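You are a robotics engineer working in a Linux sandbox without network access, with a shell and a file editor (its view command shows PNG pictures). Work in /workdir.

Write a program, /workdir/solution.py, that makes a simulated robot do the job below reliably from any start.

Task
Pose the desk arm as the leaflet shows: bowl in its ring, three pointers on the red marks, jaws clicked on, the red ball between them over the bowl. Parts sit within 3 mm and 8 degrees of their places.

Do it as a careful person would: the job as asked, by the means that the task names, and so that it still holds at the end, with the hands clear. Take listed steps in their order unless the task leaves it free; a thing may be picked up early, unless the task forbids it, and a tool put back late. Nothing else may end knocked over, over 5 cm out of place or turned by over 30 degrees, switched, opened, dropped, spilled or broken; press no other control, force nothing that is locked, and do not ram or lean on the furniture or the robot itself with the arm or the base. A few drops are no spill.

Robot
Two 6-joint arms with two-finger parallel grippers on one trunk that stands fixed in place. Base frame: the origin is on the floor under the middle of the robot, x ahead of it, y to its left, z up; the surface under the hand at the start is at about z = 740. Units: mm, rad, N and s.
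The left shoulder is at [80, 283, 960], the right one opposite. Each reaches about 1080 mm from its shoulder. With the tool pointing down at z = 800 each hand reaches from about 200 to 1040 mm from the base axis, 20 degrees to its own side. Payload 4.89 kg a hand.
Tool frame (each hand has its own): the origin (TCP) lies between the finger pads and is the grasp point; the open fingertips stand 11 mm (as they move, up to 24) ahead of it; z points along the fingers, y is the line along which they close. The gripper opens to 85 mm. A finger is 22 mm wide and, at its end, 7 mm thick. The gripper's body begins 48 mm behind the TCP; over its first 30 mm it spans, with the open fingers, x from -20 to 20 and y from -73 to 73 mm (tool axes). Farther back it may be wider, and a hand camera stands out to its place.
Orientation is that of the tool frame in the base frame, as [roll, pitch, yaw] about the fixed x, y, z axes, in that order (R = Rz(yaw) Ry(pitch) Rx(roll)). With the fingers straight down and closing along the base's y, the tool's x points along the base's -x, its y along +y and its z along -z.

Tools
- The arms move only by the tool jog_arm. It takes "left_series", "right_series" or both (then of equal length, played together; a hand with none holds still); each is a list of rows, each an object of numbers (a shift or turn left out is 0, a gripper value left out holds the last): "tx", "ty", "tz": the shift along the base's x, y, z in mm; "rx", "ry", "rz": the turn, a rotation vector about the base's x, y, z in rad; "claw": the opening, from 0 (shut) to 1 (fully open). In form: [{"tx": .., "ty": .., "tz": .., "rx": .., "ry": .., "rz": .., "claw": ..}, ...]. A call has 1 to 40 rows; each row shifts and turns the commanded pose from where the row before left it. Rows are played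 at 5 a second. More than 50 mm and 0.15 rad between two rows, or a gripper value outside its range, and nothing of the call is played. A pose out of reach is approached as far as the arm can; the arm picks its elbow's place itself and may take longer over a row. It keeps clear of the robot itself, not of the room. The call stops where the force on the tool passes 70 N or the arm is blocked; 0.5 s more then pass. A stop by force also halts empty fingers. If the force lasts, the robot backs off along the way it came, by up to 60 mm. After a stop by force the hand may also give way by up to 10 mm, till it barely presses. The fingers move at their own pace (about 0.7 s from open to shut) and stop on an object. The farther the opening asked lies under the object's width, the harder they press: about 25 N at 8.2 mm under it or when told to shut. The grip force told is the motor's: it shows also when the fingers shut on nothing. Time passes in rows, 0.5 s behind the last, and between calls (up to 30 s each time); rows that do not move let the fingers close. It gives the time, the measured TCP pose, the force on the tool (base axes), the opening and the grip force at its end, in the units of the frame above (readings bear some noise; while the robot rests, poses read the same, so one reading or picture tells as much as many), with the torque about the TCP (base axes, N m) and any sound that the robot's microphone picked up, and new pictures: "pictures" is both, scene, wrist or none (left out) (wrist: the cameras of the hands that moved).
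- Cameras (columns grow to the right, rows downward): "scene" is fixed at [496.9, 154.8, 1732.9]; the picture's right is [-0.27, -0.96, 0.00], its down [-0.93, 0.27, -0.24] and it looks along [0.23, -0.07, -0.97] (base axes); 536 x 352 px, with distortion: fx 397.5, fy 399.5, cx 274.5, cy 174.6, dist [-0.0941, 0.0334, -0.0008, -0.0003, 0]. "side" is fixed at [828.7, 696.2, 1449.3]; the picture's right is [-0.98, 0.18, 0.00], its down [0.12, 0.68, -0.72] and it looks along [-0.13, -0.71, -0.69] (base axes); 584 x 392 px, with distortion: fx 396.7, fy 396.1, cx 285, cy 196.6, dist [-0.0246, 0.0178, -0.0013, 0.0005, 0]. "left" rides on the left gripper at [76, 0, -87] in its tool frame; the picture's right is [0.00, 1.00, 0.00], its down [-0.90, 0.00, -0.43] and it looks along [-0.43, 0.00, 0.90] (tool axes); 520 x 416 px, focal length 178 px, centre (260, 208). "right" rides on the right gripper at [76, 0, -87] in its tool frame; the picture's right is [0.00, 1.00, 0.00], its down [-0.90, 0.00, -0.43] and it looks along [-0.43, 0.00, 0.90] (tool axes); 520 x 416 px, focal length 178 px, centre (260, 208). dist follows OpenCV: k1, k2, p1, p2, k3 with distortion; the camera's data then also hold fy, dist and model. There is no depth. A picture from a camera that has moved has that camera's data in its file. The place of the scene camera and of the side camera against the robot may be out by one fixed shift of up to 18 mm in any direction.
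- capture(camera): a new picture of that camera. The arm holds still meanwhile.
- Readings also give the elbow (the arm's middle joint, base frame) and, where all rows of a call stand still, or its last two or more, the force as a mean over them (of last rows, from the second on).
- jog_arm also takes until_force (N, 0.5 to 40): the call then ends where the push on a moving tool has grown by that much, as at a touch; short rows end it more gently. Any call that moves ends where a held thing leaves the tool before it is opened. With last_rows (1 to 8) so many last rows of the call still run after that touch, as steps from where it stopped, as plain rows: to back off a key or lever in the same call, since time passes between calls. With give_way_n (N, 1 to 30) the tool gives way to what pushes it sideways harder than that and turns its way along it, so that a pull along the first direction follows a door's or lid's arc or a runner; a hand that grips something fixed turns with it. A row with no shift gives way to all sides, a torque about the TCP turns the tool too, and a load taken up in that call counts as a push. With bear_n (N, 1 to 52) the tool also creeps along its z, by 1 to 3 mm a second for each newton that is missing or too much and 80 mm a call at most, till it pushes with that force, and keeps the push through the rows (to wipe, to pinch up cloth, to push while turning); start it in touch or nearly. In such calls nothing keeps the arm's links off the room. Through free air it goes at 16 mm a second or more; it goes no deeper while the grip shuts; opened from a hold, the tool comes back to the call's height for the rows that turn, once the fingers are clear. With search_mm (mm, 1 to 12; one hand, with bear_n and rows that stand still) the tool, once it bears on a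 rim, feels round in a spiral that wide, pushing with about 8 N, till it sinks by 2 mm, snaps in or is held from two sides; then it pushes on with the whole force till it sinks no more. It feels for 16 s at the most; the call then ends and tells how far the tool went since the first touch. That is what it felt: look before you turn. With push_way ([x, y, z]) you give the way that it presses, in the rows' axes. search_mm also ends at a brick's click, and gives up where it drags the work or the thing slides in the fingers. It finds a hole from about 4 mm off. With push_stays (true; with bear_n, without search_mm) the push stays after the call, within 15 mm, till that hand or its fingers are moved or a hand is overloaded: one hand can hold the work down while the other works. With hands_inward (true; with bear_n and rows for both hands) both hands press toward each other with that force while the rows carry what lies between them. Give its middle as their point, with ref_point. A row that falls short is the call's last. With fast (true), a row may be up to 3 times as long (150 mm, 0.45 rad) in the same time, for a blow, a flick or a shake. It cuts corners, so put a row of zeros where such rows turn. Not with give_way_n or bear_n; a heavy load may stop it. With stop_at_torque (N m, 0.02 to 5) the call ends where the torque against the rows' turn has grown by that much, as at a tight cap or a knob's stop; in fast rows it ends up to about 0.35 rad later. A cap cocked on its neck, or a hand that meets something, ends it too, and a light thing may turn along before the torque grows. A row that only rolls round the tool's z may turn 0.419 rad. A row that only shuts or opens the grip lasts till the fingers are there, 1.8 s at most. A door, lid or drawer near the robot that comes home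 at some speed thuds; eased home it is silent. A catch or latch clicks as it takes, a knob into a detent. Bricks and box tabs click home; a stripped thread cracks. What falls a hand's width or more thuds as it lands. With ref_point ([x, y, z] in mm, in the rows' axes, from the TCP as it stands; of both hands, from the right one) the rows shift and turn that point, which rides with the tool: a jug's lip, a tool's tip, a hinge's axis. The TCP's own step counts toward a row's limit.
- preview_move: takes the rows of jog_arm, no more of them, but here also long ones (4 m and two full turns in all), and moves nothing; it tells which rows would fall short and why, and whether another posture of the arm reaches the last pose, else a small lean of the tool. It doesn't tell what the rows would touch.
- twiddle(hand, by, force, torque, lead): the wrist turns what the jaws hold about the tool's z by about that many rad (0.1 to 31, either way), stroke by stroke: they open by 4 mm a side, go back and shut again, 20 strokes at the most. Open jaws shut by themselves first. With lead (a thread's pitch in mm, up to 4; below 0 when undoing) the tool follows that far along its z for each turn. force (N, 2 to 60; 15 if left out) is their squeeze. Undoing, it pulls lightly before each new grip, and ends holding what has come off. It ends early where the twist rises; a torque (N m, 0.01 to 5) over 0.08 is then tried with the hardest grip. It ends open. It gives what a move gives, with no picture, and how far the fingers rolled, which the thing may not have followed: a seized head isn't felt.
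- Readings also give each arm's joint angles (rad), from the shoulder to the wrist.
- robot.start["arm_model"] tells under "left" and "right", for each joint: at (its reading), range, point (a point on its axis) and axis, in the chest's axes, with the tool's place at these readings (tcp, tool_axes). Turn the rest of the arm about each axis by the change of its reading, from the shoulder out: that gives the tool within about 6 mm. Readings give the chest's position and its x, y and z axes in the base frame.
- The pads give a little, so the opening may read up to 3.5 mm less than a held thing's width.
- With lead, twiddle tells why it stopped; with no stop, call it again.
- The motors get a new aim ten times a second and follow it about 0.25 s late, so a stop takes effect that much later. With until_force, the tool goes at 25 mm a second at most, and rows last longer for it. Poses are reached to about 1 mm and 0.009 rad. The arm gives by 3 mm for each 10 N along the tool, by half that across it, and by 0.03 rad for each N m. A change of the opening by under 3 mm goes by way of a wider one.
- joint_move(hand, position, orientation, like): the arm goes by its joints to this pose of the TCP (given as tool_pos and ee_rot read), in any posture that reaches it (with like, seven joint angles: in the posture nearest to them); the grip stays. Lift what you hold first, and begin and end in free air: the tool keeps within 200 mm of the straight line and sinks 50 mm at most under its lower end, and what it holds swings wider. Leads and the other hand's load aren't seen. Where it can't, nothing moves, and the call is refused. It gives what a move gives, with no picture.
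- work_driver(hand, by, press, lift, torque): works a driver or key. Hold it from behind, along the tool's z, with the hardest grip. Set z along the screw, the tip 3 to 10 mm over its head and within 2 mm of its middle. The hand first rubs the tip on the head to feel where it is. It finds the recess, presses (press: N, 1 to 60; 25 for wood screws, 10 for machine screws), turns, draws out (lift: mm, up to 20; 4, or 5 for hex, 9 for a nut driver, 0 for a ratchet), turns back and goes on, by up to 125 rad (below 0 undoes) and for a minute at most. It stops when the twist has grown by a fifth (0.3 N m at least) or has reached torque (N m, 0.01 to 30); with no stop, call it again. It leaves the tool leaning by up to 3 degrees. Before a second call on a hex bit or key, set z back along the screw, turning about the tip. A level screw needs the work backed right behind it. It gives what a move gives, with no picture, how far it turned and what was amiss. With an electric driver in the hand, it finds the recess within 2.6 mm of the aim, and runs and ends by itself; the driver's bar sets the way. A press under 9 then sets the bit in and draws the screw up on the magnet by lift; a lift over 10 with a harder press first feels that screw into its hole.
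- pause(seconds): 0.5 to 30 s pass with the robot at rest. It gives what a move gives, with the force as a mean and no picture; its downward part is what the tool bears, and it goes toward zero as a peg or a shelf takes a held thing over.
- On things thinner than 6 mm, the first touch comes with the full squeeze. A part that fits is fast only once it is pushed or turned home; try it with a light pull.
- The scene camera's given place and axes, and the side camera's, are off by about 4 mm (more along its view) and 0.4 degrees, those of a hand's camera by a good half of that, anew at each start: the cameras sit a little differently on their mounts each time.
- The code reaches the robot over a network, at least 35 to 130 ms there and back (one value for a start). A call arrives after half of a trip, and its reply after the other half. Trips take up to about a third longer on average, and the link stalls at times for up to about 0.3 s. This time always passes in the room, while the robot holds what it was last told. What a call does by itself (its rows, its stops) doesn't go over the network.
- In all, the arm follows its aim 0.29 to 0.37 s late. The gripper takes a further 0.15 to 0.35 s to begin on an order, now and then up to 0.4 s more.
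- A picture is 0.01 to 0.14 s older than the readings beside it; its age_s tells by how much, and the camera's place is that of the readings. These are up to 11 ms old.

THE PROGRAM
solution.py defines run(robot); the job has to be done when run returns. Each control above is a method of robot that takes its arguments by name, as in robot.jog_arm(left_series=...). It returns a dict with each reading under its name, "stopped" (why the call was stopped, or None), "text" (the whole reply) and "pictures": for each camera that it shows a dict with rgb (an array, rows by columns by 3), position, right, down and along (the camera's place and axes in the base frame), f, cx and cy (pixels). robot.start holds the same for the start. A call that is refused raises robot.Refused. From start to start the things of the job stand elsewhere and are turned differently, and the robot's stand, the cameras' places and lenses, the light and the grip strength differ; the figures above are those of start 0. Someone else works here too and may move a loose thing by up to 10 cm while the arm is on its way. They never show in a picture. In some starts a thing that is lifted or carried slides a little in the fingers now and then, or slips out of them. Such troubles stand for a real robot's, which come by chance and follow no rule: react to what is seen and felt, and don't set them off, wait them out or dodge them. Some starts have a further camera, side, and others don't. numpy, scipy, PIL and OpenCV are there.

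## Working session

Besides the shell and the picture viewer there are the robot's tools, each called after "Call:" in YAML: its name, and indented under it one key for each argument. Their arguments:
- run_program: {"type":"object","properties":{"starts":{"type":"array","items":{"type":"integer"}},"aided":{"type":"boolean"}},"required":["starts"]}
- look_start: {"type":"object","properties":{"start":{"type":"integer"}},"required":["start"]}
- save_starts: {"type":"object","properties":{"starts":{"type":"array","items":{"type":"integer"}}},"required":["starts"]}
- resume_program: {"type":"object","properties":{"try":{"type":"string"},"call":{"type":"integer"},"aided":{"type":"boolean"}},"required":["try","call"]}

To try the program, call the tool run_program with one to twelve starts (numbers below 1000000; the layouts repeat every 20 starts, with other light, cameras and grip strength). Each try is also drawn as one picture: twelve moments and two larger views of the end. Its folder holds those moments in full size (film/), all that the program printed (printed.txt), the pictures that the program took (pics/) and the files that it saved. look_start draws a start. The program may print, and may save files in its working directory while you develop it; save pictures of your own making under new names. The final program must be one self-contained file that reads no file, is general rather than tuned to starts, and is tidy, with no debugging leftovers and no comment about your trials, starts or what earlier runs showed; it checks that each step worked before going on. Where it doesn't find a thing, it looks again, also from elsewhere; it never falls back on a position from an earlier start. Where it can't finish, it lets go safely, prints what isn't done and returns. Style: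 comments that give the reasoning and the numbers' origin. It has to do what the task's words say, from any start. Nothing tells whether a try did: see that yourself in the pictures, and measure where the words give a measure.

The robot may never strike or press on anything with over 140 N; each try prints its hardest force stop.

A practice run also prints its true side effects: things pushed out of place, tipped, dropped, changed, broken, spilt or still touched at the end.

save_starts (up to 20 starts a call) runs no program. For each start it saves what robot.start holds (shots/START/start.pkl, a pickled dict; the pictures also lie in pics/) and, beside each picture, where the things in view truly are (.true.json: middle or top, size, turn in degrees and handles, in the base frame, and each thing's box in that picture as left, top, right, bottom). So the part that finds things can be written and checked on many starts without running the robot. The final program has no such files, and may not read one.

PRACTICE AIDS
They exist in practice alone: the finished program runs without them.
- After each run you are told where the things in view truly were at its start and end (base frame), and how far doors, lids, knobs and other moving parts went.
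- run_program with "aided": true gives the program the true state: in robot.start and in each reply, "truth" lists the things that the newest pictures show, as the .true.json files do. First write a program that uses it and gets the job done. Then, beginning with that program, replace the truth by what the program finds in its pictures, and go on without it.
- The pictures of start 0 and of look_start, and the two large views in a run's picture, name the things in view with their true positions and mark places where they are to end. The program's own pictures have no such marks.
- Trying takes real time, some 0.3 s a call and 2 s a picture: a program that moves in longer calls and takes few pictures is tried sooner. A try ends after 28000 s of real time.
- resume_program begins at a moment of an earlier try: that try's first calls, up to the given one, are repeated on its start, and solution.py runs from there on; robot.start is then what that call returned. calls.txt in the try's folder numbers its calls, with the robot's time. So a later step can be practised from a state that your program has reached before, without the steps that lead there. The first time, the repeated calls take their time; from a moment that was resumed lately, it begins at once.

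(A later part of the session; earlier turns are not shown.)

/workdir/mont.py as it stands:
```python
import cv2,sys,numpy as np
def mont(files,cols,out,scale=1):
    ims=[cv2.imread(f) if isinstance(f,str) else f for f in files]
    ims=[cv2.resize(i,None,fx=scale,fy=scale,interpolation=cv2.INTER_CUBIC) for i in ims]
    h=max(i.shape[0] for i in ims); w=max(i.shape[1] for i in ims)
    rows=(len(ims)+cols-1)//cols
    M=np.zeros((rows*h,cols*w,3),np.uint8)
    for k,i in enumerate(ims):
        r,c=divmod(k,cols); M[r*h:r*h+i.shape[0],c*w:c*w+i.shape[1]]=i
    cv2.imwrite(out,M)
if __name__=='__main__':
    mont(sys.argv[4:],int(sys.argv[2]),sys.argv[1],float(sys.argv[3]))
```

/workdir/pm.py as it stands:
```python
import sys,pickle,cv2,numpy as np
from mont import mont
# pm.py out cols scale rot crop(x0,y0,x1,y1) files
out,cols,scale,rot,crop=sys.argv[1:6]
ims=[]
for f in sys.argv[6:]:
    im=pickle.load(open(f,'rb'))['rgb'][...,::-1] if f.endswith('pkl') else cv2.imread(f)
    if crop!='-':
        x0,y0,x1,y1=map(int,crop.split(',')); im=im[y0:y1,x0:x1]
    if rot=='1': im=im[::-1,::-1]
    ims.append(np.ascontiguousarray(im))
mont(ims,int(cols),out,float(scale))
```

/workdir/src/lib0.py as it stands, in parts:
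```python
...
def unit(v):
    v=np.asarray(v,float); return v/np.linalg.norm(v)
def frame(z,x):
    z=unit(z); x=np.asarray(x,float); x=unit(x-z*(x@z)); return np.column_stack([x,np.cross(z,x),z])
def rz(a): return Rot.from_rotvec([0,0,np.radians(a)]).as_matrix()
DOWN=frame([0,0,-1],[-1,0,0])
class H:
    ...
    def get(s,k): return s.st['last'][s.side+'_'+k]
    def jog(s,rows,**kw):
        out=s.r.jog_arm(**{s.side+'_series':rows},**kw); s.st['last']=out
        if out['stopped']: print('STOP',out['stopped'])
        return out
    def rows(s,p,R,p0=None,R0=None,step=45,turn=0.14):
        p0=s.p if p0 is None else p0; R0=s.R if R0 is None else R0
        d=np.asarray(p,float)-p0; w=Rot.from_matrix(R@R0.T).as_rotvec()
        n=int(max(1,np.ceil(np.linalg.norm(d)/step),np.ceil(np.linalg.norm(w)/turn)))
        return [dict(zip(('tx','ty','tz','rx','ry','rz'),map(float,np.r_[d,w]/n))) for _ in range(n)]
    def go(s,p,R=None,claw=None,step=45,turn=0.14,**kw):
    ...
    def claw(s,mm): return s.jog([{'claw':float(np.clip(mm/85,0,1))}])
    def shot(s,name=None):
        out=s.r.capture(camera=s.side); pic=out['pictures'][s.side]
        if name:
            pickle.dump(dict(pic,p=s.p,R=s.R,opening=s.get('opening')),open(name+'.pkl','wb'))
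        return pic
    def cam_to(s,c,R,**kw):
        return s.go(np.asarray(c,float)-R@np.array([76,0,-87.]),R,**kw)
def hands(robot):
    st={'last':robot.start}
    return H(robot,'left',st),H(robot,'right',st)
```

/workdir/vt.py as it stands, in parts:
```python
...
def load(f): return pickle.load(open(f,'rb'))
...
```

View /workdir/v/m.png

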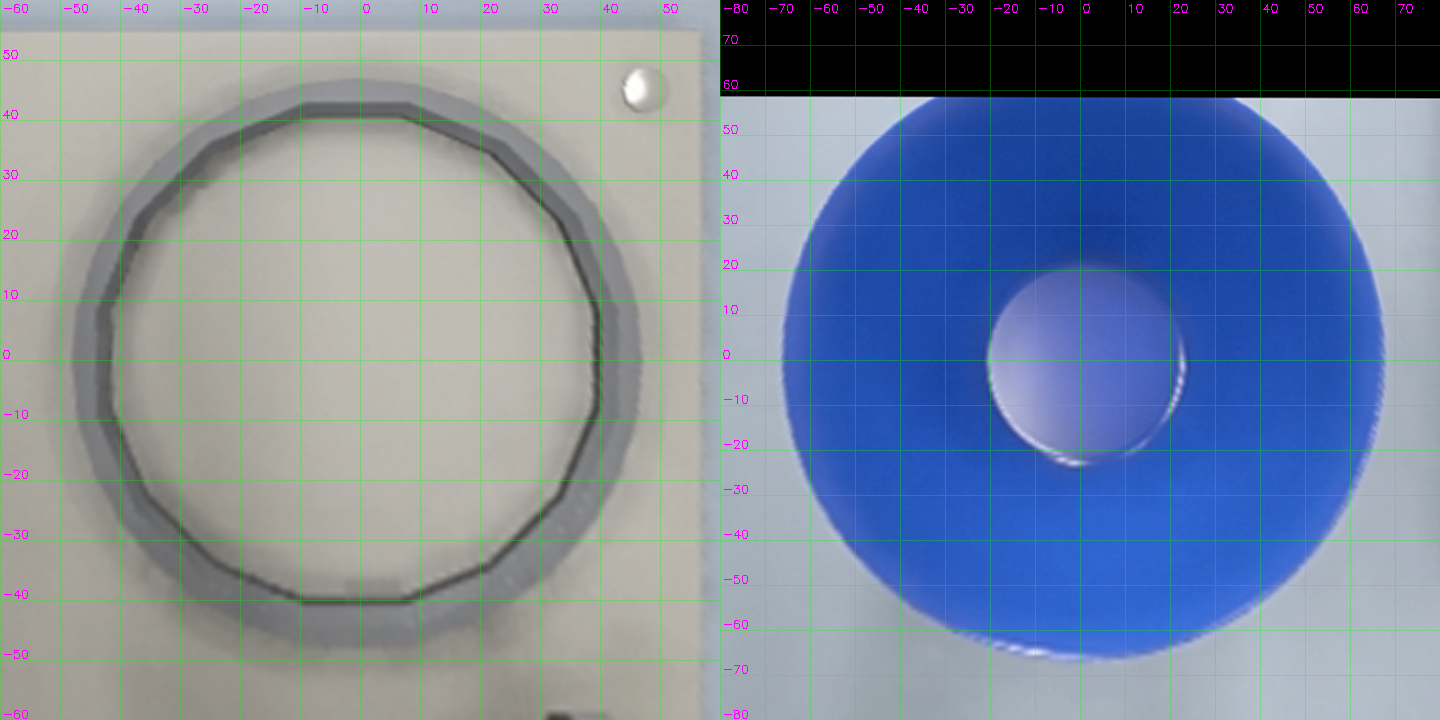

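```bash
cd /workdir; cat > src/e3.py <<'E'
def Ra(ax,d): return Rot.from_rotvec(unit(ax)*np.radians(d)).as_matrix()
def truth(out,name):
    for t in out.get('truth',[]) if isinstance(out.get('truth'),list) else out['truth']['things']:
        if t['name']==name: return t
def rep(h,tag,out=None):
    out=h.st['last']
    extra=[l for l in out['text'].split('\n') if not l.startswith(('left_','right_','chest','time'))]
    print(tag,h.p,'F',h.get('force'),'M',h.get('moment'),'op',h.get('opening'),h.get('gripper_force'),extra)
def joints(robot):
    o=robot.capture(camera='scene'); o2=robot.capture(camera='side')
    return [(truth(o,n) or truth(o2,n) or {}).get('now') for n in ('arm turntable','upper arm link','forearm link')]
def run(robot):
    L,R=hands(robot)
    print(type(robot.start['truth']))
    L.go([500,520,1000])
    S=np.array([665,-5,810.]); B=np.array([720,-208,740.])
    T=Ra([0,1,0],-12)@frame([0,0,-1],[0,-1,0])
    print(T)
    G=B+[-63.5,0,77-8]
    print(R.r.preview_move(right_series=R.rows(G-T[:,2]*60,T,step=1000,turn=3))['text'])
    R.go(G-T[:,2]*60,T,claw=.4); R.go(G,T,step=20); rep(R,'at'); R.shot('bw0')
    R.claw(0); rep(R,'shut'); R.shot('bw1')
    R.go(R.p+[0,0,30],T,step=15); rep(R,'lift'); R.shot('bw2')
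    ring=S+[-51.8,193.2,-62]
    G2=ring+(G-B)
    R.go([500,-208,G[2]+30],T); R.go([480,G2[1],G[2]+30],T); R.go(G2+[0,0,20],T); R.jog([{},{}]); R.shot('bw3'); rep(R,'over')
    R.go(G2+[0,0,-5],T,step=3,until_force=3); rep(R,'down'); R.shot('bw4')
    R.claw(30); R.go(R.p-T[:,2]*60,T); print(truth(robot.capture(camera='scene'),'target bowl'),ring)
    a=np.array([.5,.866,0]); l=np.array([-.866,.5,0])
    T=Ra(-l,15)@frame([0,0,-1],-a); G=S+a*152+[0,0,2]
    R.go(R.p+[0,0,60]); R.go(G-T[:,2]*70,T,claw=.85); R.shot('g0'); R.go(G,T,step=15); R.jog([{},{}]); rep(R,'at'); R.shot('g1')
    R.claw(0); rep(R,'shut')
    def arc(ax,o,deg,n):
        for i in range(n):
            Q=Ra(ax,deg/n); s['p'],p0=o+Q@(s['p']-o),s['p']; s['T'],T0=Q@s['T'],s['T']
            R.jog(R.rows(s['p'],s['T'],p0,T0,turn=.04)+[{},{}]); rep(R,f'{(i+1)*deg/n:.0f}'); print('    err',R.p-s['p'],joints(robot) if i%3==2 else '')
    s={'p':G,'T':T}
    arc(-l,S,45,9); arc(-l,S+Ra(-l,45)@a*100,-45,9); arc([0,0,1],S,45,9)
    R.claw(75); rep(R,'open'); R.go(R.p-R.R[:,2]*70); print(joints(robot)); R.shot('g2')
E
cat src/lib0.py src/e3.py > solution.py
```

```text
(no output)
```

Call:
run_program:
  starts: [7]
  aided: true

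```text
start 7: the program ran to its end; ended at 80 s after 76 calls; force stops 0; side effects: none; picture: runs/005_start7/film.png
truly, at the start (base frame, mm): target bowl middle [720.0, -208.0, 778.0], turned 168.0 degrees; red trial ball middle [765.0, 355.0, 758.0], turned 90.0 degrees; orange jaw middle [536.0, 304.0, 748.0], turned 122.0 degrees; white jaw middle [655.0, 357.0, 748.0], turned 112.0 degrees; arm turntable middle [664.0, -5.0, 794.0], turned to -30.0 degrees (shut -60.0, open 75.0); upper arm link middle [701.0, 59.0, 810.0], turned to -0.0 degrees (shut -5.0, open 100.0); green trial ball middle [765.0, 405.0, 758.0], turned 90.0 degrees; yellow trial ball middle [765.0, 305.0, 758.0], turned 90.0 degrees; green bus lead middle [653.0, 650.0, 743.0]; forearm link middle [742.0, 129.0, 809.0], turned to 0.0 degrees (shut -20.0, open 90.0); green bus plug middle [754.0, 624.0, 747.0], turned -90.0 degrees; green bus plug middle [754.0, 676.0, 747.0], turned -90.0 degrees; leaflet middle [959.0, 293.0, 873.0], turned -96.0 degrees
truly, at the end (base frame, mm): target bowl middle [609.0, 186.0, 786.0], turned 167.0 degrees; red trial ball middle [765.0, 355.0, 758.0], turned 90.0 degrees; orange jaw middle [536.0, 304.0, 748.0], turned 122.0 degrees; white jaw middle [655.0, 357.0, 748.0], turned 112.0 degrees; forearm link middle [630.0, 123.0, 884.0], turned to 20.9 degrees (shut -20.0, open 90.0); upper arm link middle [649.0, 52.0, 854.0], turned to 36.9 degrees (shut -5.0, open 100.0); arm turntable middle [664.0, -5.0, 794.0], turned to 15.2 degrees (shut -60.0, open 75.0); yellow trial ball middle [765.0, 305.0, 758.0], turned 90.0 degrees; green bus lead middle [653.0, 650.0, 743.0]; green bus plug middle [754.0, 624.0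, 747.0], turned -90.0 degrees; green trial ball middle [765.0, 405.0, 758.0], turned 90.0 degrees; leaflet middle [959.0, 293.0, 873.0], turned -96.0 degrees; green bus plug middle [754.0, 676.0, 747.0], turned -90.0 degrees; white bus lead middle [653.0, 780.0, 743.0]; white bus plug middle [754.0, 754.0, 747.0], turned -90.0 degrees
truly, parts that move: arm turntable turns from -60 (shut) to 75 (open) degrees: -30 at the start, -30.2 to 15.2 on the way, 15.2 at the end; upper arm link turns from -5 (shut) to 100 (open) degrees: -0 at the start, -0.1 to 42.9 on the way, 36.9 at the end; forearm link turns from -20 (shut) to 90 (open) degrees: 0 at the start, -1.7 to 20.9 on the way, 20.9 at the end
 allow a turn about the tool's z of: [3.491, -2.443]"]
    err [1.99 3.82 5.9 ] [-29.9, 37.3, 6.2]
-35 [728.4 105.3 898.2] F [8.1, 14.3, 10.7] M [0.43, -0.27, -0.05] op 52.2 25.8 ["right joints allow a turn about the tool's z of: [3.491, -2.443]"]
    err [2.61 5.02 6.49] 
-40 [729.2 107.  894.4] F [10.4, 17.3, 11.1] M [0.31, 0.03, -0.03] op 52.2 25.3 ["right joints allow a turn about the tool's z of: [3.491, -2.443]"]
    err [3.03 6.05 7.17] 
-45 [729.9 108.1 890.8] F [12.3, 22.4, 10.8] M [0.33, -0.02, -0.09] op 52.2 24.9 ["right joints allow a turn about the tool's z of: [3.491, -2.443]"]
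    err [3.54 6.83 8.09] [-29.8, 37.1, 18.4]
5 [719.5 113.  890.8] F [11.0, 21.3, 11.8] M [0.28, 0.4, 0.09] op 52.2 25.6 ["right joints allow a turn about the tool's z of: [3.665, -2.269]"]
    err [2.64 6.79 8.09] 
10 [708.8 117.6 890.5] F [8.3, 19.7, 11.4] M [0.23, -0.16, -0.07] op 52.2 24.8 ["right joints allow a turn about the tool's z of: [3.665, -2.269]"]
    err [1.83 7.29 7.79] 
15 [698.  120.7 889.7] F [7.1, 19.5, 11.7] M [0.27, 0.03, 0.11] op 52.2 25.7 ["right joints allow a turn about the tool's z of: [3.84, -2.094]"]
    err [1.24 7.17 6.99] [-14.8, 37.1, 19.2]
20 [687.4 122.9 889.4] F [4.6, 20.9, 8.5] M [0.22, -0.62, -0.21] op 52.2 25.6 ["right joints allow a turn about the tool's z of: [3.84, -2.094]"]
    err [1.09 7.06 6.69] 
25 [676.9 124.3 888.6] F [1.1, 19.7, 11.1] M [0.14, 0.31, 0.17] op 52.2 25.6 ["right joints allow a turn about the tool's z of: [4.014, -2.094]"]
    err [1.2  7.06 5.89] 
30 [665.7 124.9 887.8] F [1.0, 17.9, 11.2] M [0.13, 0.57, 0.14] op 52.2 25.6 ["right joints allow a turn about the tool's z of: [4.014, -1.92]"]
    err [0.7  7.19 5.09] [-0.3, 36.9, 20.2]
35 [653.  123.8 887.1] F [-0.7, 19.1, 5.4] M [0.36, -0.55, -0.01] op 52.2 26.6 ["right joints allow a turn about the tool's z of: [4.189, -1.92]"]
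    err [-1.31  6.56  4.39] 
40 [642.5 122.3 886.5] F [-2.0, 13.8, 7.2] M [0.23, -0.11, -0.04] op 52.2 26.1 ["right joints allow a turn about the tool's z of: [4.189, -1.745]"]
    err [-1.19  6.46  3.79] 
45 [631.2 119.6 885.8] F [-3.9, 14.5, 6.4] M [0.25, -0.24, 0.08] op 52.2 25.3 ["right joints allow a turn about the tool's z of: [4.363, -1.745]"]
    err [-2.04  6.07  3.09] [15.2, 36.9, 20.9]
open [631.1 119.5 885.7] F [-0.9, -0.1, 0.2] M [0.0, 0.0, 0.04] op 75.1 0.0 ["right joints allow a turn about the tool's z of: [4.363, -1.745]"]
short right [635.65 101.25 953.13] [636.9  95.7 949.2] 0.012707891537204257 
[15.2, 36.9, 20.9]
```

```bash
cd /workdir; sed -E 's/"right joints allow[^"]*"//' runs/005_start7/printed.txt | head -50 | cut -c1-260; python3 pm.py v/m.png 3 1.15 0 - runs/005_start7/{bw0,bw2,bw4,g0,g1,g2}.pkl
```

```text
<class 'list'>
[[ 0.   -0.98  0.21]
 [-1.    0.    0.  ]
 [ 0.   -0.21 -0.98]]
every row is in reach
at [ 655.6 -207.4  807.1] F [0.0, -0.7, -0.3] M [0.01, -0.01, 0.01] op 34.5 0.2 []
shut [ 656.2 -207.4  809.3] F [0.6, 0.5, 4.3] M [-0.01, -0.49, -0.03] op 3.4 21.1 []
lift [ 656.6 -208.   836.7] F [0.4, 0.8, 0.0] M [0.02, 0.03, 0.01] op 2.9 20.7 []
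over [549.7 187.4 837.5] F [-0.1, -0.3, -1.0] M [0.01, 0.0, 0.04] op 2.9 20.6 []
STOP stopped in row 9 (right hand): the force on the tool changed by as much as was asked; the commanded pose now lies on the row's line, as far along as the tool got
short right [549.7 188.2 812. ] [549.9 186.2 819.4] 0.010914940975670319 
down [549.9 186.2 819.4] F [0.2, -0.6, 0.9] M [-0.01, -0.07, 0.0] op 2.9 20.8 [, "stopped in row 9 (right hand): the force on the tool changed by as much as was asked; the commanded pose now lies on the row's line, as far along as the tool got"]
{'name': 'target bowl', 'centre': [609.0, 186.0, 786.0], 'size': [134.0, 131.0, 77.0], 'yaw': 167.0, 'tilt': 0, 'foot_top_z': [748.0, 825.0]} [613.2 188.2 748. ]
at [740.  127.3 812.4] F [-0.3, -0.1, -0.2] M [-0.02, 0.05, 0.01] op 72.7 0.0 []
shut [740.2 127.3 812.5] F [0.3, 0.5, -0.8] M [-0.35, -0.6, -0.18] op 51.9 25.6 []
5 [740.  126.8 823.6] F [-0.2, -2.1, -6.6] M [0.62, 0.49, 0.33] op 51.9 25.0 []
    err [-0.62  0.82 -1.64] 
10 [739.6 125.2 836.3] F [-1.6, -2.6, -5.8] M [0.04, 0.22, 0.2] op 51.9 25.3 []
    err [-0.07  0.87 -2.06] 
15 [738.4 122.4 849.2] F [0.2, -2.1, -6.6] M [0.38, 0.54, 0.42] op 51.6 25.4 []
    err [ 0.25  0.7  -2.07] [-30.0, 13.6, -0.9]
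20 [736.9 118.8 862.1] F [0.1, -5.0, -7.0] M [0.11, 0.58, 0.48] op 51.6 24.9 []
    err [ 0.83  0.7  -1.77] 
25 [733.9 114.4 874.5] F [-1.5, -1.8, -8.1] M [-0.16, -0.44, -0.14] op 51.6 25.2 []
    err [ 0.44  0.83 -1.55] 
30 [730.7 109.2 885.8] F [-2.5, -1.8, -7.2] M [-0.17, -0.56, -0.35] op 51.6 24.8 []
    err [ 0.38  1.07 -1.93] [-29.9, 28.3, -1.3]
35 [727.7 102.7 897.7] F [-1.3, -0.9, -7.8] M [-0.02, -0.14, -0.1] op 51.6 25.1 []
    err [ 1.02  0.87 -1.12] 
40 [723.2  96.  907.7] F [-1.6, -2.6, -8.2] M [0.01, -0.05, -0.02] op 51.6 25.1 []
    err [ 0.62  1.28 -1.53] 
45 [718.8  88.7 917. ] F [-0.5, -3.2, -7.0] M [-0.12, 0.07, 0.09] op 51.6 25.4 []
    err [ 0.77  1.85 -1.89] [-29.7, 42.9, -1.7]
-5 [719.6  90.4 916.8] F [-1.7, -2.2, -1.1] M [0.13, -0.39, -0.32] op 52.2 25.2 []
    err [-0.03  0.78  1.13] 
-10 [721.7  93.5 913.7] F [-1.2, 2.0, 2.4] M [0.11, -0.54, -0.44] op 52.2 25.3 []
    err [0.62 1.37 1.53] 
-15 [723.5  95.5 911.6] F [1.2, 5.1, 5.3] M [-0.02, -0.17, -0.14] op 52.2 25.1 []
    err [1.13 1.13 3.16] [-30.2, 39.4, -1.2]
-20 [724.3  98.6 908.3] F [4.8, 4.9, 7.0] M [0.14, 0.07, 0.39] op 52.2 25.7 []
    err [0.8  2.28 3.8 ] 
-25 [725.8 101.4 904.9] F [4.7, 9.5, 7.5] M [0.18, -0.51, -0.34] op 52.2 25.5 []
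    err [1.35 3.44 4.53] 
-30 [727.2 103.1 902. ] F [5.0, 9.6, 8.1] M [0.39, 0.04, 0.12] op 52.2 25.6 []
    err [1.99 3.82 5.9 ] [-29.9, 37.3, 6.2]
-35 [728.4 105.3 898.2] F [8.1, 14.3, 10.7] M [0.43, -0.27, -0.05] op 52.2 25.8 []
    err [2.61 5.02 6.49] 
-40 [729.2 107.  894.4] F [10.4, 17.3, 11.1] M [0.31, 0.03, -0.03] op 52.2 25.3 []
    err [3.03 6.05 7.17] 
-45 [729.9 108.1 890.8] F [12.3, 22.4, 10.8] M [0.33, -0.02, -0.09] op 52.2 24.9 []
```

View /workdir/v/m.png

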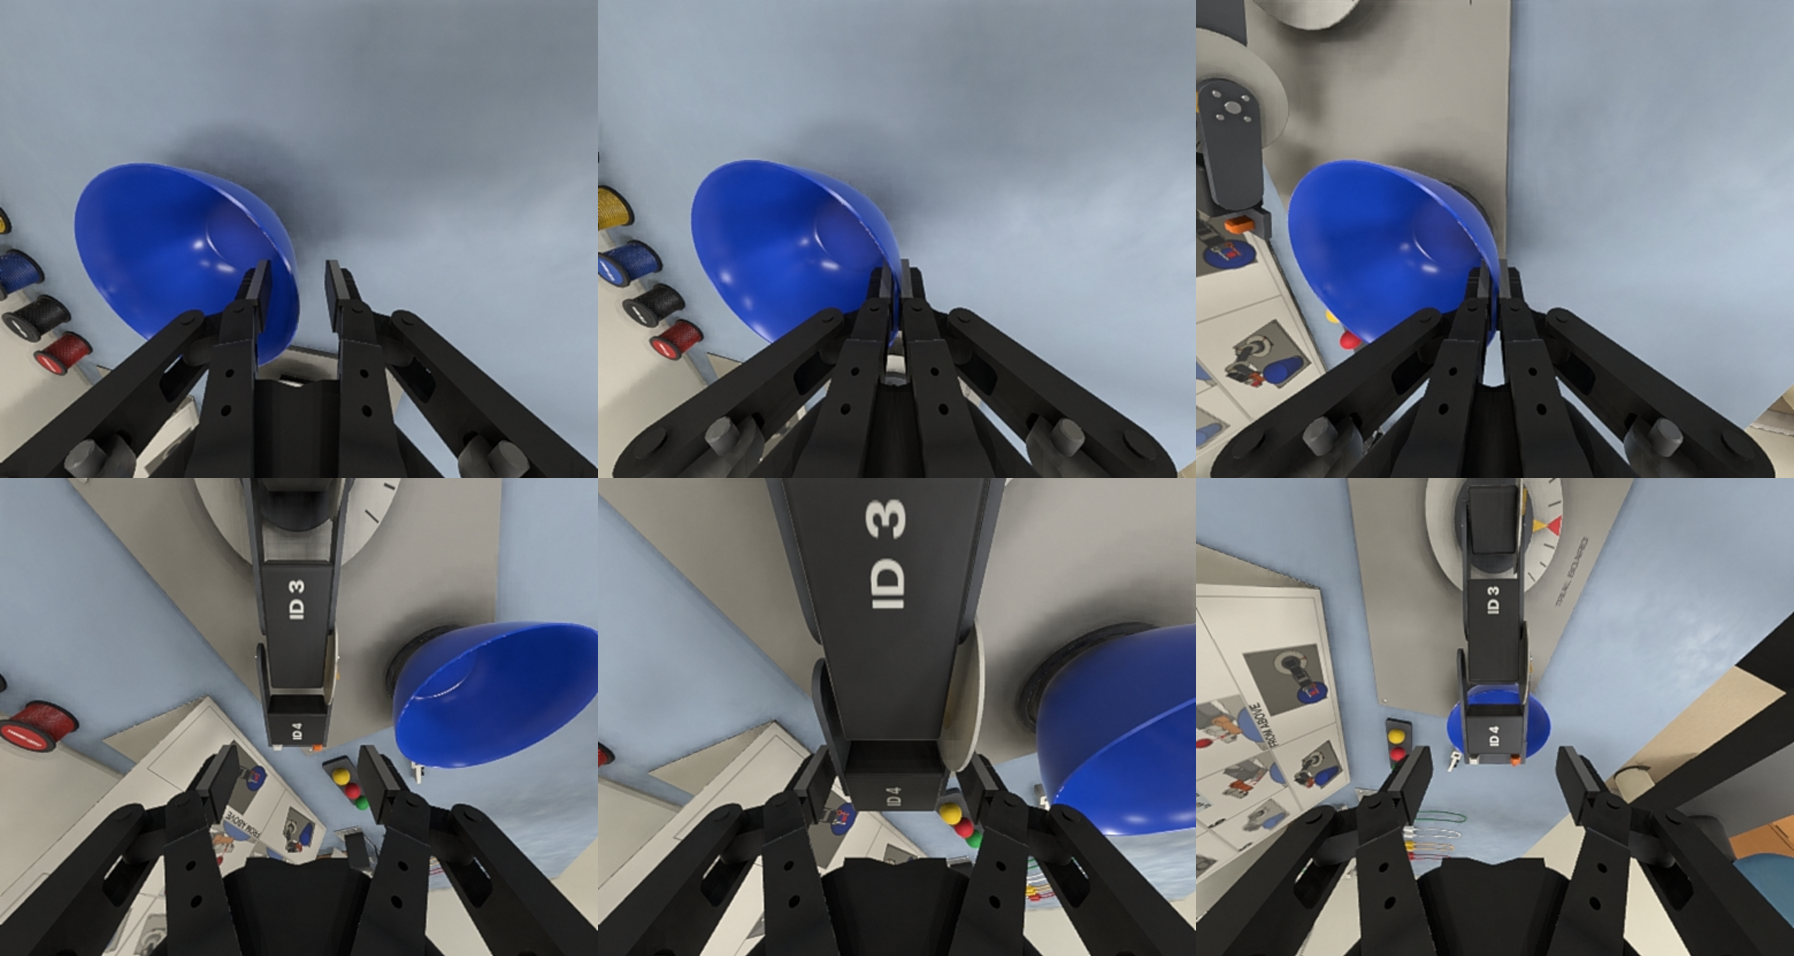

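```bash
cd /workdir; cat >> src/lib0.py <<'E'
def Ra(ax,d): return Rot.from_rotvec(unit(ax)*np.radians(d)).as_matrix()
def truth(out,name):
    for t in out['truth']:
        if t['name']==name: return t
def rep(h,tag):
    out=h.st['last']
    extra=[l[:150] for l in out['text'].split('\n') if not l.startswith(('left','right','chest','time'))]
    print(tag,h.p,'F',h.get('force'),'M',h.get('moment'),'op',h.get('opening'),h.get('gripper_force'),extra or '')
def joints(robot,cams=('scene','side')):
    os=[robot.capture(camera=c) for c in cams]
    return [next((truth(o,n)['now'] for o in os if truth(o,n)),None) for n in ('arm turntable','upper arm link','forearm link')]
def err(h,p,T): return np.r_[h.p-p,np.degrees(Rot.from_matrix(h.R@T.T).as_rotvec())]
def fine(h,p,T,n=3,show=False,**kw):
    for i in range(n):
        h.jog(h.rows(p,T,**kw)+[{},{}])
        e=err(h,p,T)
        if show: print('   fine',e)
        if np.linalg.norm(e[:3])<.25 and np.linalg.norm(e[3:])<.2: break
E
cat > src/e4.py <<'E'
def run(robot):
    L,R=hands(robot)
    L.go([500,520,1000])
    S=np.array([665,-5,810.])
    a=np.array([.5,.866,0]); l=np.array([-.866,.5,0])
    T=Ra(-l,0)@frame([0,0,-1],l); G=S+a*154.5+[0,0,15]
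    R.go([600,-50,950],T,claw=48/85)
    fine(R,G-T[:,2]*60,T,5,True)
    for i in range(3): R.jog([{}]*3); print('  wait',err(R,G-T[:,2]*60,T))
    R.shot('g0'); fine(R,G,T,4,True,step=15); rep(R,'at'); R.shot('g1')
    R.claw(0); rep(R,'shut')
    def arc(ax,o,deg,n):
        for i in range(n):
            Q=Ra(ax,deg/n); s['p'],p0=o+Q@(s['p']-o),s['p']; s['T'],T0=Q@s['T'],s['T']
            R.jog(R.rows(s['p'],s['T'],p0,T0,turn=.04)+[{},{}]); rep(R,f'{(i+1)*deg/n:.0f}'); print('    err',err(R,s['p'],s['T']),joints(robot,['right','scene']))
    s={'p':G,'T':T}
    arc(-l,S,45,3); arc(-l,S+Ra(-l,45)@a*100,-45,5); arc([0,0,1],S,45,3)
    R.claw(48); rep(R,'open'); R.go(R.p-R.R[:,2]*50); print(joints(robot)); R.shot('g2')
    R.go([500,-250,1000])
E
cat src/lib0.py src/e4.py > solution.py
```

```text
(no output)
```

Call:
run_program:
  starts: [7]
  aided: true

```text
start 7: the program ran to its end; ended at 55 s after 56 calls; force stops 0; side effects: none; picture: runs/006_start7/film.png
truly, at the start (base frame, mm): target bowl middle [720.0, -208.0, 778.0], turned 168.0 degrees; red trial ball middle [765.0, 355.0, 758.0], turned 90.0 degrees; orange jaw middle [536.0, 304.0, 748.0], turned 122.0 degrees; white jaw middle [655.0, 357.0, 748.0], turned 112.0 degrees; arm turntable middle [664.0, -5.0, 794.0], turned to -30.0 degrees (shut -60.0, open 75.0); upper arm link middle [701.0, 59.0, 810.0], turned to -0.0 degrees (shut -5.0, open 100.0); green trial ball middle [765.0, 405.0, 758.0], turned 90.0 degrees; yellow trial ball middle [765.0, 305.0, 758.0], turned 90.0 degrees; green bus lead middle [653.0, 650.0, 743.0]; forearm link middle [742.0, 129.0, 809.0], turned to 0.0 degrees (shut -20.0, open 90.0); green bus plug middle [754.0,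 624.0, 747.0], turned -90.0 degrees; green bus plug middle [754.0, 676.0, 747.0], turned -90.0 degrees; leaflet middle [959.0, 293.0, 873.0], turned -96.0 degrees
truly, at the end (base frame, mm): target bowl middle [720.0, -208.0, 778.0], turned 168.0 degrees; red trial ball middle [765.0, 355.0, 758.0], turned 90.0 degrees; orange jaw middle [536.0, 304.0, 748.0], turned 122.0 degrees; white jaw middle [655.0, 357.0, 748.0], turned 112.0 degrees; green bus lead middle [653.0, 650.0, 743.0]; arm turntable middle [664.0, -5.0, 794.0], turned to 15.2 degrees (shut -60.0, open 75.0); upper arm link middle [650.0, 47.0, 860.0], turned to 42.5 degrees (shut -5.0, open 100.0); green bus plug middle [754.0, 624.0, 747.0], turned -90.0 degrees; green trial ball middle [765.0, 405.0, 758.0], turned 90.0 degrees; green bus plug middle [754.0, 676.0, 747.0], turned -90.0 degrees; white bus lead middle [653.0, 780.0, 743.0]; forearm link middle [631.0, 119.0, 878.0], turned to 40.5 degrees (shut -20.0, open 90.0); yellow trial ball middle [765.0, 305.0, 758.0], turned 90.0 degrees; white bus plug middle [754.0, 754.0, 747.0], turned -90.0 degrees
truly, parts that move: arm turntable turns from -60 (shut) to 75 (open) degrees: -30 at the start, -30 to 15.2 on the way, 15.2 at the end; upper arm link turns from -5 (shut) to 100 (open) degrees: -0 at the start, -0.2 to 42.6 on the way, 42.5 at the end; forearm link turns from -20 (shut) to 90 (open) degrees: 0 at the start, -3.1 to 40.5 on the way, 40.5 at the end
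   fine [-3.05 -1.3  -1.6  -0.09 -0.21 -0.23]
   fine [ 0.05 -0.7   0.   -0.09 -0.21 -0.23]
   fine [0.65 1.2  0.7  0.01 0.19 0.29]
   fine [ 0.35  0.1  -0.2  -0.04 -0.24 -0.17]
   fine [ 0.65  0.2   0.2  -0.01  0.27  0.29]
  wait [ 0.65  0.2   0.2  -0.01  0.27  0.29]
  wait [ 0.65  0.2   0.2  -0.01  0.27  0.29]
  wait [ 0.65  0.2   0.2  -0.01  0.27  0.29]
   fine [ 0.05 -0.4   0.    0.33 -0.19 -0.23]
   fine [ 0.15  0.8   0.2  -0.06 -0.17 -0.23]
   fine [ 0.05 -0.3   0.1  -0.04  0.35  0.29]
   fine [-0.05 -0.2   0.2  -0.11 -0.14 -0.23]
at [742.2 128.6 825.2] F [-0.2, 0.6, -0.4] M [-0.03, 0.01, 0.0] op 48.9 0.0 
shut [742.1 128.2 825.5] F [0.3, -1.3, 0.8] M [0.21, -0.13, 0.0] op 35.9 26.1 
15 [736.9 121.6 860.6] F [2.3, 0.0, -6.9] M [0.17, -0.33, 0.25] op 35.9 25.7 
    err [-0.78  0.72 -3.88  0.1  -0.39  0.17] [-29.6, 12.2, -2.9]
30 [727.6 105.7 897.3] F [1.4, 2.8, -6.4] M [0.02, -0.38, -0.07] op 35.9 26.3 
    err [-0.55  1.32 -2.94  0.35 -0.53  0.06] [-29.5, 27.4, -3.1]
45 [713.9  82.1 927.6] F [1.8, 2.9, -7.2] M [0.39, -0.34, 0.08] op 35.9 25.7 
    err [-0.42  1.68 -2.25  0.39 -0.49  0.12] [-29.4, 42.6, -3.1]
-9 [717.5  87.5 924.2] F [-0.1, 0.2, -3.0] M [0.54, -0.27, -0.01] op 35.9 25.8 
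    err [-0.49  0.72 -0.68  0.9  -0.65  0.23] [-29.6, 42.6, 4.5]
-18 [720.9  93.1 918.6] F [2.9, 4.4, -1.0] M [0.43, -0.29, 0.08] op 35.9 26.5 
    err [-0.33  0.71 -0.22  0.9  -0.65  0.17] [-29.7, 42.6, 13.2]
-27 [723.8  98.4 912.3] F [2.1, 3.0, 0.9] M [0.4, -0.11, 0.05] op 36.2 26.3 
    err [-0.15  1.29  0.48  0.97 -0.55  0.23] [-29.7, 42.5, 21.9]
-36 [726.2 102.7 904.6] F [4.5, 6.1, 0.4] M [0.4, -0.34, -0.02] op 36.2 26.3 
    err [ 0.1   1.88  0.55  0.93 -0.4   0.34] [-29.7, 42.5, 30.8]
-45 [727.9 105.4 897.1] F [5.7, 6.9, 0.6] M [0.6, 0.07, 0.13] op 36.2 26.3 
    err [ 0.29  1.97  1.39  1.18 -0.55  0.17] [-29.7, 42.5, 39.3]
15 [697.2 118.4 896.9] F [4.5, 6.6, 1.0] M [0.5, 0.02, 0.16] op 36.2 26.2 
    err [-0.21  2.46  1.19  0.86 -0.23  0.3 ] [-14.7, 42.5, 39.8]
30 [664.8 122.6 896.4] F [2.8, 4.8, 1.7] M [0.26, 0.4, 0.31] op 36.2 25.3 
    err [-0.2   2.39  0.69  0.61  0.    0.09] [0.1, 42.5, 40.2]
45 [631.6 118.1 896. ] F [0.1, 4.7, -0.7] M [0.57, -0.29, -0.03] op 35.9 26.4 
    err [-1.    2.16  0.29  0.7   0.19  0.1 ] [15.1, 42.5, 40.4]
open [631.5 118.1 895.9] F [0.2, -0.4, -0.6] M [0.0, 0.0, -0.02] op 48.3 0.0 
short right [631.7  117.35 945.89] [632.7 114.2 945.5] 0.01713190904907525 
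[15.2, 42.5, 40.5]
```

```bash
cd /workdir; d=$(ls -d runs/* | tail -1); head -30 $d/printed.txt | cut -c1-200
```

```text
   fine [-3.05 -1.3  -1.6  -0.09 -0.21 -0.23]
   fine [ 0.05 -0.7   0.   -0.09 -0.21 -0.23]
   fine [0.65 1.2  0.7  0.01 0.19 0.29]
   fine [ 0.35  0.1  -0.2  -0.04 -0.24 -0.17]
   fine [ 0.65  0.2   0.2  -0.01  0.27  0.29]
  wait [ 0.65  0.2   0.2  -0.01  0.27  0.29]
  wait [ 0.65  0.2   0.2  -0.01  0.27  0.29]
  wait [ 0.65  0.2   0.2  -0.01  0.27  0.29]
   fine [ 0.05 -0.4   0.    0.33 -0.19 -0.23]
   fine [ 0.15  0.8   0.2  -0.06 -0.17 -0.23]
   fine [ 0.05 -0.3   0.1  -0.04  0.35  0.29]
   fine [-0.05 -0.2   0.2  -0.11 -0.14 -0.23]
at [742.2 128.6 825.2] F [-0.2, 0.6, -0.4] M [-0.03, 0.01, 0.0] op 48.9 0.0 
shut [742.1 128.2 825.5] F [0.3, -1.3, 0.8] M [0.21, -0.13, 0.0] op 35.9 26.1 
15 [736.9 121.6 860.6] F [2.3, 0.0, -6.9] M [0.17, -0.33, 0.25] op 35.9 25.7 
    err [-0.78  0.72 -3.88  0.1  -0.39  0.17] [-29.6, 12.2, -2.9]
30 [727.6 105.7 897.3] F [1.4, 2.8, -6.4] M [0.02, -0.38, -0.07] op 35.9 26.3 
    err [-0.55  1.32 -2.94  0.35 -0.53  0.06] [-29.5, 27.4, -3.1]
45 [713.9  82.1 927.6] F [1.8, 2.9, -7.2] M [0.39, -0.34, 0.08] op 35.9 25.7 
    err [-0.42  1.68 -2.25  0.39 -0.49  0.12] [-29.4, 42.6, -3.1]
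-9 [717.5  87.5 924.2] F [-0.1, 0.2, -3.0] M [0.54, -0.27, -0.01] op 35.9 25.8 
    err [-0.49  0.72 -0.68  0.9  -0.65  0.23] [-29.6, 42.6, 4.5]
-18 [720.9  93.1 918.6] F [2.9, 4.4, -1.0] M [0.43, -0.29, 0.08] op 35.9 26.5 
    err [-0.33  0.71 -0.22  0.9  -0.65  0.17] [-29.7, 42.6, 13.2]
-27 [723.8  98.4 912.3] F [2.1, 3.0, 0.9] M [0.4, -0.11, 0.05] op 36.2 26.3 
    err [-0.15  1.29  0.48  0.97 -0.55  0.23] [-29.7, 42.5, 21.9]
-36 [726.2 102.7 904.6] F [4.5, 6.1, 0.4] M [0.4, -0.34, -0.02] op 36.2 26.3 
    err [ 0.1   1.88  0.55  0.93 -0.4   0.34] [-29.7, 42.5, 30.8]
-45 [727.9 105.4 897.1] F [5.7, 6.9, 0.6] M [0.6, 0.07, 0.13] op 36.2 26.3 
    err [ 0.29  1.97  1.39  1.18 -0.55  0.17] [-29.7, 42.5, 39.3]
```

```bash
cd /workdir; cat > src/e5.py <<'E'
def finep(h,p,T,n=4):
    h.jog(h.rows(p,T,step=25)+[{},{}])
    for i in range(n):
        e=err(h,p,T)
        if np.linalg.norm(e[:3])<.3: break
        h.jog([dict(zip(('tx','ty','tz'),map(float,-.8*e[:3]))),{},{}])
    print('   fine',i,err(h,p,T))
def run(robot):
    L,R=hands(robot)
    S=np.array([665,-5,810.])
    a=rz(15.2)@[0,1,0]; l=rz(15.2)@[-1,0,0]; z=np.array([0,0,1.])
    L.go([500,400,900])
    for w in (85,50,24,0):
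        L.go([500,400,775],DOWN,claw=w/85); L.jog([{},{}]); L.jog([{'tz':-1.5}]*25,until_force=2); L.jog([{},{},{}]); rep(L,f'table {w}')
    L.go([500,400,800])
    b=rz(92)@[1,0,0]; hole=np.array([535.3,280,740])
    T=frame(-z,b); G=hole+b*4+z*(3+24)
    L.go(G+z*50,T,claw=30/85); L.shot('k0'); finep(L,G,T); L.shot('k1'); L.claw(0); rep(L,'grip'); L.go(G+z*60,T); L.shot('k2')
    E=S+Ra(-l,42.5)@a*100; F=Ra(-l,2)
    post=E+F@(a*85+l*19-z*8)
    T2=frame(-F@z,F@a); G2=post+F@(a*4+z*27)
    L.go([535,280,960]); L.go(G2+z*50,T2); L.shot('k3')
    finep(L,G2+F@z*30,T2); L.shot('k4'); finep(L,G2+F@z*17,T2); L.shot('k5')
    Tr=frame([0.2,0.0,-0.1]+np.array([0,0,0.]),[0,0,1]) 
    Tr=frame(-l,z)
    R.go([450,0,950]); R.go([450,60,900],Tr); R.cam_to(post+l*125+z*25-a*0,Tr); R.shot('s0')
    for i in range(20):
        L.jog([dict(zip(('tx','ty','tz'),map(float,-F@z))),{},{},{}]); rep(L,f'{i} {(L.p-G2)@F@z:.1f}')
        if i%5==4: R.shot(f's{i}'); print(joints(robot,['right']))
E
cat src/lib0.py src/e5.py > solution.py
```

```text
(no output)
```

Call:
resume_program:
  try: "runs/006_start7"
  call: 56
  aided: true

```text
start 7: the program ran to its end; ended at 152 s after 76 calls; force stops 0; side effects: ta jaw orange is still touched; picture: runs/007_start7/film.png
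truly, at the start (base frame, mm): target bowl middle [720.0, -208.0, 778.0], turned 168.0 degrees; red trial ball middle [765.0, 355.0, 758.0], turned 90.0 degrees; orange jaw middle [536.0, 304.0, 748.0], turned 122.0 degrees; white jaw middle [655.0, 357.0, 748.0], turned 112.0 degrees; arm turntable middle [664.0, -5.0, 794.0], turned to -30.0 degrees (shut -60.0, open 75.0); upper arm link middle [701.0, 59.0, 810.0], turned to -0.0 degrees (shut -5.0, open 100.0); green trial ball middle [765.0, 405.0, 758.0], turned 90.0 degrees; yellow trial ball middle [765.0, 305.0, 758.0], turned 90.0 degrees; green bus lead middle [653.0, 650.0, 743.0]; forearm link middle [742.0, 129.0, 809.0], turned to 0.0 degrees (shut -20.0, open 90.0); green bus plug middle [754.0, 624.0, 747.0], turned -90.0 degrees; green bus plug middle [754.0, 676.0, 747.0], turned -90.0 degrees; leaflet middle [959.0, 293.0, 873.0], turned -96.0 degrees
truly, at the end (base frame, mm): target bowl middle [720.0, -208.0, 778.0], turned 168.0 degrees; red trial ball middle [765.0, 355.0, 758.0], turned 90.0 degrees; orange jaw middle [600.0, 167.0, 881.0], turned 135.0 degrees; white jaw middle [655.0, 357.0, 748.0], turned 112.0 degrees; forearm link middle [631.0, 119.0, 877.0], turned to 40.9 degrees (shut -20.0, open 90.0); upper arm link middle [650.0, 47.0, 859.0], turned to 42.2 degrees (shut -5.0, open 100.0); arm turntable middle [664.0, -5.0, 794.0], turned to 15.2 degrees (shut -60.0, open 75.0); yellow trial ball middle [765.0, 305.0, 758.0], turned 90.0 degrees; green trial ball middle [765.0, 405.0, 758.0], turned 90.0 degrees; leaflet middle [959.0, 293.0, 873.0], turned -96.0 degrees
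truly, parts that move: arm turntable turns from -60 (shut) to 75 (open) degrees: -30 at the start, -30 to 15.2 on the way, 15.2 at the end; upper arm link turns from -5 (shut) to 100 (open) degrees: -0 at the start, -0.3 to 42.7 on the way, 42.2 at the end; forearm link turns from -20 (shut) to 90 (open) degrees: 0 at the start, -3.1 to 40.9 on the way, 40.9 at the end
ol got
table 24 [500.2 400.  763.8] F [-0.1, 0.6, -0.2] M [0.0, -0.03, 0.02] op 24.2 0.1 
STOP stopped in row 10 (left hand): the force on the tool changed by as much as was asked; the commanded pose now lies on the row's line, as far along as the tool got
table 0 [499.9 400.7 764. ] F [-0.4, 0.2, 0.2] M [0.02, 0.0, -0.05] op 0.3 18.5 
   fine 3 [-0.66 -0.1   0.2  -0.17 -0.03 -0.04]
grip [535.7 283.7 767.4] F [-0.9, -0.3, 0.4] M [0.02, 0.01, -0.01] op 17.9 25.9 
   fine 3 [ 0.14  0.85  0.26  0.2  -0.04  0.39]
   fine 3 [-0.44  0.61  0.26  0.25 -0.03 -0.12]
short right [450   0 950] [447.1   0.  951.2] 0.0053851640334038105 
short right [450  60 900] [451.6  38.8 917.6] 1.0914361347304187 
short right [568.32 133.45 821.53] [451.6  38.9 917.6] 1.0900177535710134 
0 16.1 [603.6 146.3 915.8] F [0.9, 1.2, 0.2] M [-0.01, 0.01, 0.01] op 17.9 26.0 
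1 15.1 [603.8 146.  914.8] F [0.4, 0.9, -0.4] M [0.0, 0.02, 0.03] op 17.9 25.9 
2 14.0 [604.9 145.8 913.6] F [-0.3, 0.3, -1.1] M [-0.02, 0.01, 0.03] op 17.9 25.4 
3 13.3 [604.9 145.8 912.9] F [0.8, 0.0, 0.5] M [0.01, -0.01, 0.02] op 17.9 25.4 
4 12.2 [604.9 146.  911.8] F [0.4, 0.3, -0.4] M [-0.01, 0.01, -0.01] op 17.9 25.6 
[15.2, 42.5, 40.6]
5 11.2 [604.6 145.6 910.8] F [0.1, 0.3, 0.1] M [-0.01, 0.0, 0.01] op 17.9 26.1 
6 10.2 [604.7 145.8 909.8] F [0.0, -0.6, 0.5] M [-0.02, -0.05, 0.01] op 17.9 25.6 
7 9.3 [604.8 145.7 908.9] F [0.5, 0.1, 0.2] M [-0.01, 0.0, 0.02] op 17.9 25.4 
8 8.3 [604.8 145.7 907.9] F [0.4, -0.1, 0.6] M [-0.02, 0.0, -0.02] op 17.9 25.8 
9 6.4 [604.8 145.8 906. ] F [0.2, -1.0, -0.1] M [0.02, 0.01, 0.02] op 17.9 25.9 
[15.1, 42.4, 40.6]
10 6.4 [603.9 145.9 906. ] F [0.6, 0.2, 0.4] M [-0.03, -0.04, 0.0] op 17.9 26.2 
11 5.2 [604.  146.2 904.9] F [0.0, 0.1, 0.2] M [0.01, 0.03, 0.02] op 17.9 25.3 
12 4.5 [604.  145.8 904.1] F [1.6, 0.5, 0.8] M [0.01, 0.02, 0.01] op 17.9 26.1 
13 3.3 [603.8 145.9 902.9] F [0.4, 0.1, 0.1] M [0.02, -0.04, 0.04] op 17.9 25.6 
14 2.3 [603.8 146.1 901.9] F [0.4, -0.7, -0.7] M [0.01, 0.02, 0.02] op 17.9 25.8 
[15.2, 42.3, 40.7]
15 1.7 [603.8 145.9 901.3] F [-0.3, 0.4, 0.9] M [-0.01, -0.03, -0.02] op 17.9 26.2 
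16 0.8 [603.7 146.  900.4] F [-0.6, 1.0, 2.0] M [-0.01, -0.01, -0.05] op 17.9 26.1 
17 0.3 [604.  146.3 900. ] F [-2.3, 0.3, -0.2] M [-0.21, -0.08, -0.02] op 17.9 26.0 ['heard: snap']
18 0.0 [604.2 146.6 899.7] F [-1.4, 1.2, 3.8] M [-0.24, -0.05, -0.04] op 17.9 25.6 
19 -0.3 [604.2 146.6 899.4] F [-1.0, 4.6, 4.3] M [-0.15, 0.0, -0.07] op 17.9 25.2 
[15.2, 42.2, 40.9]
```

```bash
cd /workdir; grep -E "^table" runs/007_start7/printed.txt | cut -c1-100; python3 pm.py v/m.png 3 2.6 0 140,80,380,340 runs/007_start7/k{0,1,2,3,4,5}.pkl; python3 - <<'E'
import pickle
for i in range(20):
    import cv2,numpy as np
    s=pickle.load(open(f'/workdir/shots/{i}/start.pkl','rb'))
    o=[]
    for c in ('left','right','scene'):
        p=s['pictures'][c]; g=cv2.cvtColor(p['rgb'],cv2.COLOR_RGB2GRAY).astype(float)
        gx=np.abs(np.diff(g,axis=1)); 
        o.append(f"{c} {p['rgb'].shape[:2]} f{p['f']:.0f} sharp {np.percentile(gx,99.8):.0f} noise {np.median(gx):.1f} top {np.median(p['rgb'][60:130,200:320].reshape(-1,3),0)}")
    print(i,' | '.join(o[:2]), s['pictures']['scene']['position'],s['pictures']['scene']['f'])
E
```

```text
table 85 [502.  400.4 750.7] F [-0.4, 0.4, -0.1] M [0.03, 0.01, 0.02] op 85.2 0.1 
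table 50 [500.3 399.8 761. ] F [-0.3, 0.0, 1.0] M [0.0, -0.01, 0.02] op 50.4 0.1 
table 24 [500.2 400.  763.8] F [-0.1, 0.6, -0.2] M [0.0, -0.03, 0.02] op 24.2 0.1 
table 0 [499.9 400.7 764. ] F [-0.4, 0.2, 0.2] M [0.02, 0.0, -0.05] op 0.3 18.5 
0 left (416, 520) f178 sharp 64 noise 1.0 top [173. 193. 210.] | right (416, 520) f178 sharp 143 noise 1.0 top [165. 179. 196.] [ 496.9  154.8 1732.9] 397.5
1 left (416, 520) f178 sharp 78 noise 1.0 top [167. 168. 176.] | right (416, 520) f178 sharp 116 noise 1.0 top [206. 211. 223.] [ 550.1  193.9 1779.9] 326.6
2 left (416, 520) f178 sharp 71 noise 1.0 top [177. 180. 200.] | right (416, 520) f178 sharp 135 noise 1.0 top [194. 184. 170.] [ 520.5   38.7 1860.2] 371.5
3 left (416, 520) f178 sharp 84 noise 1.0 top [164. 163. 172.] | right (416, 520) f178 sharp 80 noise 1.0 top [170. 173. 187.] [ 373.6  -21.9 1784.6] 399.3
4 left (416, 520) f178 sharp 92 noise 1.0 top [166. 176. 189.] | right (416, 520) f178 sharp 83 noise 1.0 top [184. 189. 198.] [ 775.2  -20.  1770.5] 364.9
5 left (416, 520) f178 sharp 57 noise 1.0 top [145. 161. 181.] | right (416, 520) f178 sharp 86 noise 1.0 top [209. 220. 240.] [ 422.   117.2 1787.3] 379.7
6 left (416, 520) f178 sharp 136 noise 1.0 top [176. 181. 200.] | right (416, 520) f178 sharp 117 noise 1.0 top [183. 198. 221.] [ 305.3   79.  1720.8] 410.0
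7 left (416, 520) f178 sharp 68 noise 1.0 top [173. 179. 193.] | right (416, 520) f178 sharp 82 noise 1.0 top [168. 180. 194.] [ 381.1  184.2 1823.2] 394.8
8 left (416, 520) f178 sharp 86 noise 1.0 top [140. 148. 161.] | right (416, 520) f178 sharp 112 noise 1.0 top [174. 163. 153.] [ 509.8  254.2 1787.5] 307.3
9 left (416, 520) f178 sharp 129 noise 1.0 top [164. 175. 190.] | right (416, 520) f178 sharp 141 noise 1.0 top [187. 201. 219.] [ 497.9  264.3 1778.7] 404.9
10 left (416, 520) f178 sharp 85 noise 1.0 top [197. 211. 232.] | right (416, 520) f178 sharp 102 noise 1.0 top [198. 207. 218.] [ 398.1  -86.2 1814.3] 435.0
11 left (416, 520) f178 sharp 53 noise 1.0 top [138. 146. 169.] | right (416, 520) f178 sharp 66 noise 1.0 top [185. 189. 217.] [ 505.8 -149.4 1798.1] 373.3
12 left (416, 520) f178 sharp 65 noise 1.0 top [165. 137. 109.] | right (416, 520) f178 sharp 104 noise 1.0 top [192. 196. 199.] [ 485.3  147.7 1960.7] 435.0
13 left (416, 520) f178 sharp 81 noise 1.0 top [171. 182. 205.] | right (416, 520) f178 sharp 84 noise 1.0 top [213. 226. 254.] [ 420.7  127.6 1829.7] 372.5
14 left (416, 520) f178 sharp 136 noise 1.0 top [177. 179. 196.] | right (416, 520) f178 sharp 75 noise 1.0 top [172. 181. 205.] [ 381.7  242.5 1758.9] 328.5
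15 left (416, 520) f178 sharp 74 noise 1.0 top [112. 118. 126.] | right (416, 520) f178 sharp 89 noise 1.0 top [158.5 169.  182. ] [ 410.4   70.7 1823.1] 402.8
16 left (416, 520) f178 sharp 43 noise 1.0 top [124. 133. 142.] | right (416, 520) f178 sharp 60 noise 1.0 top [118. 131. 146.] [ 456.3  197.  1804.2] 383.6
17 left (416, 520) f178 sharp 78 noise 1.0 top [179. 164. 151.] | right (416, 520) f178 sharp 65 noise 1.0 top [170. 167. 164.] [ 549.5  -77.3 1769.5] 435.0
18 left (416, 520) f178 sharp 85 noise 1.0 top [161. 168. 180.] | right (416, 520) f178 sharp 66 noise 1.0 top [184. 193. 209.] [ 512.  -237.6 1754.7] 343.1
19 left (416, 520) f178 sharp 61 noise 1.0 top [150. 145. 148.] | right (416, 520) f178 sharp 97 noise 1.0 top [168. 156. 135.] [ 422.7    3.9 2123.9] 435.0
```

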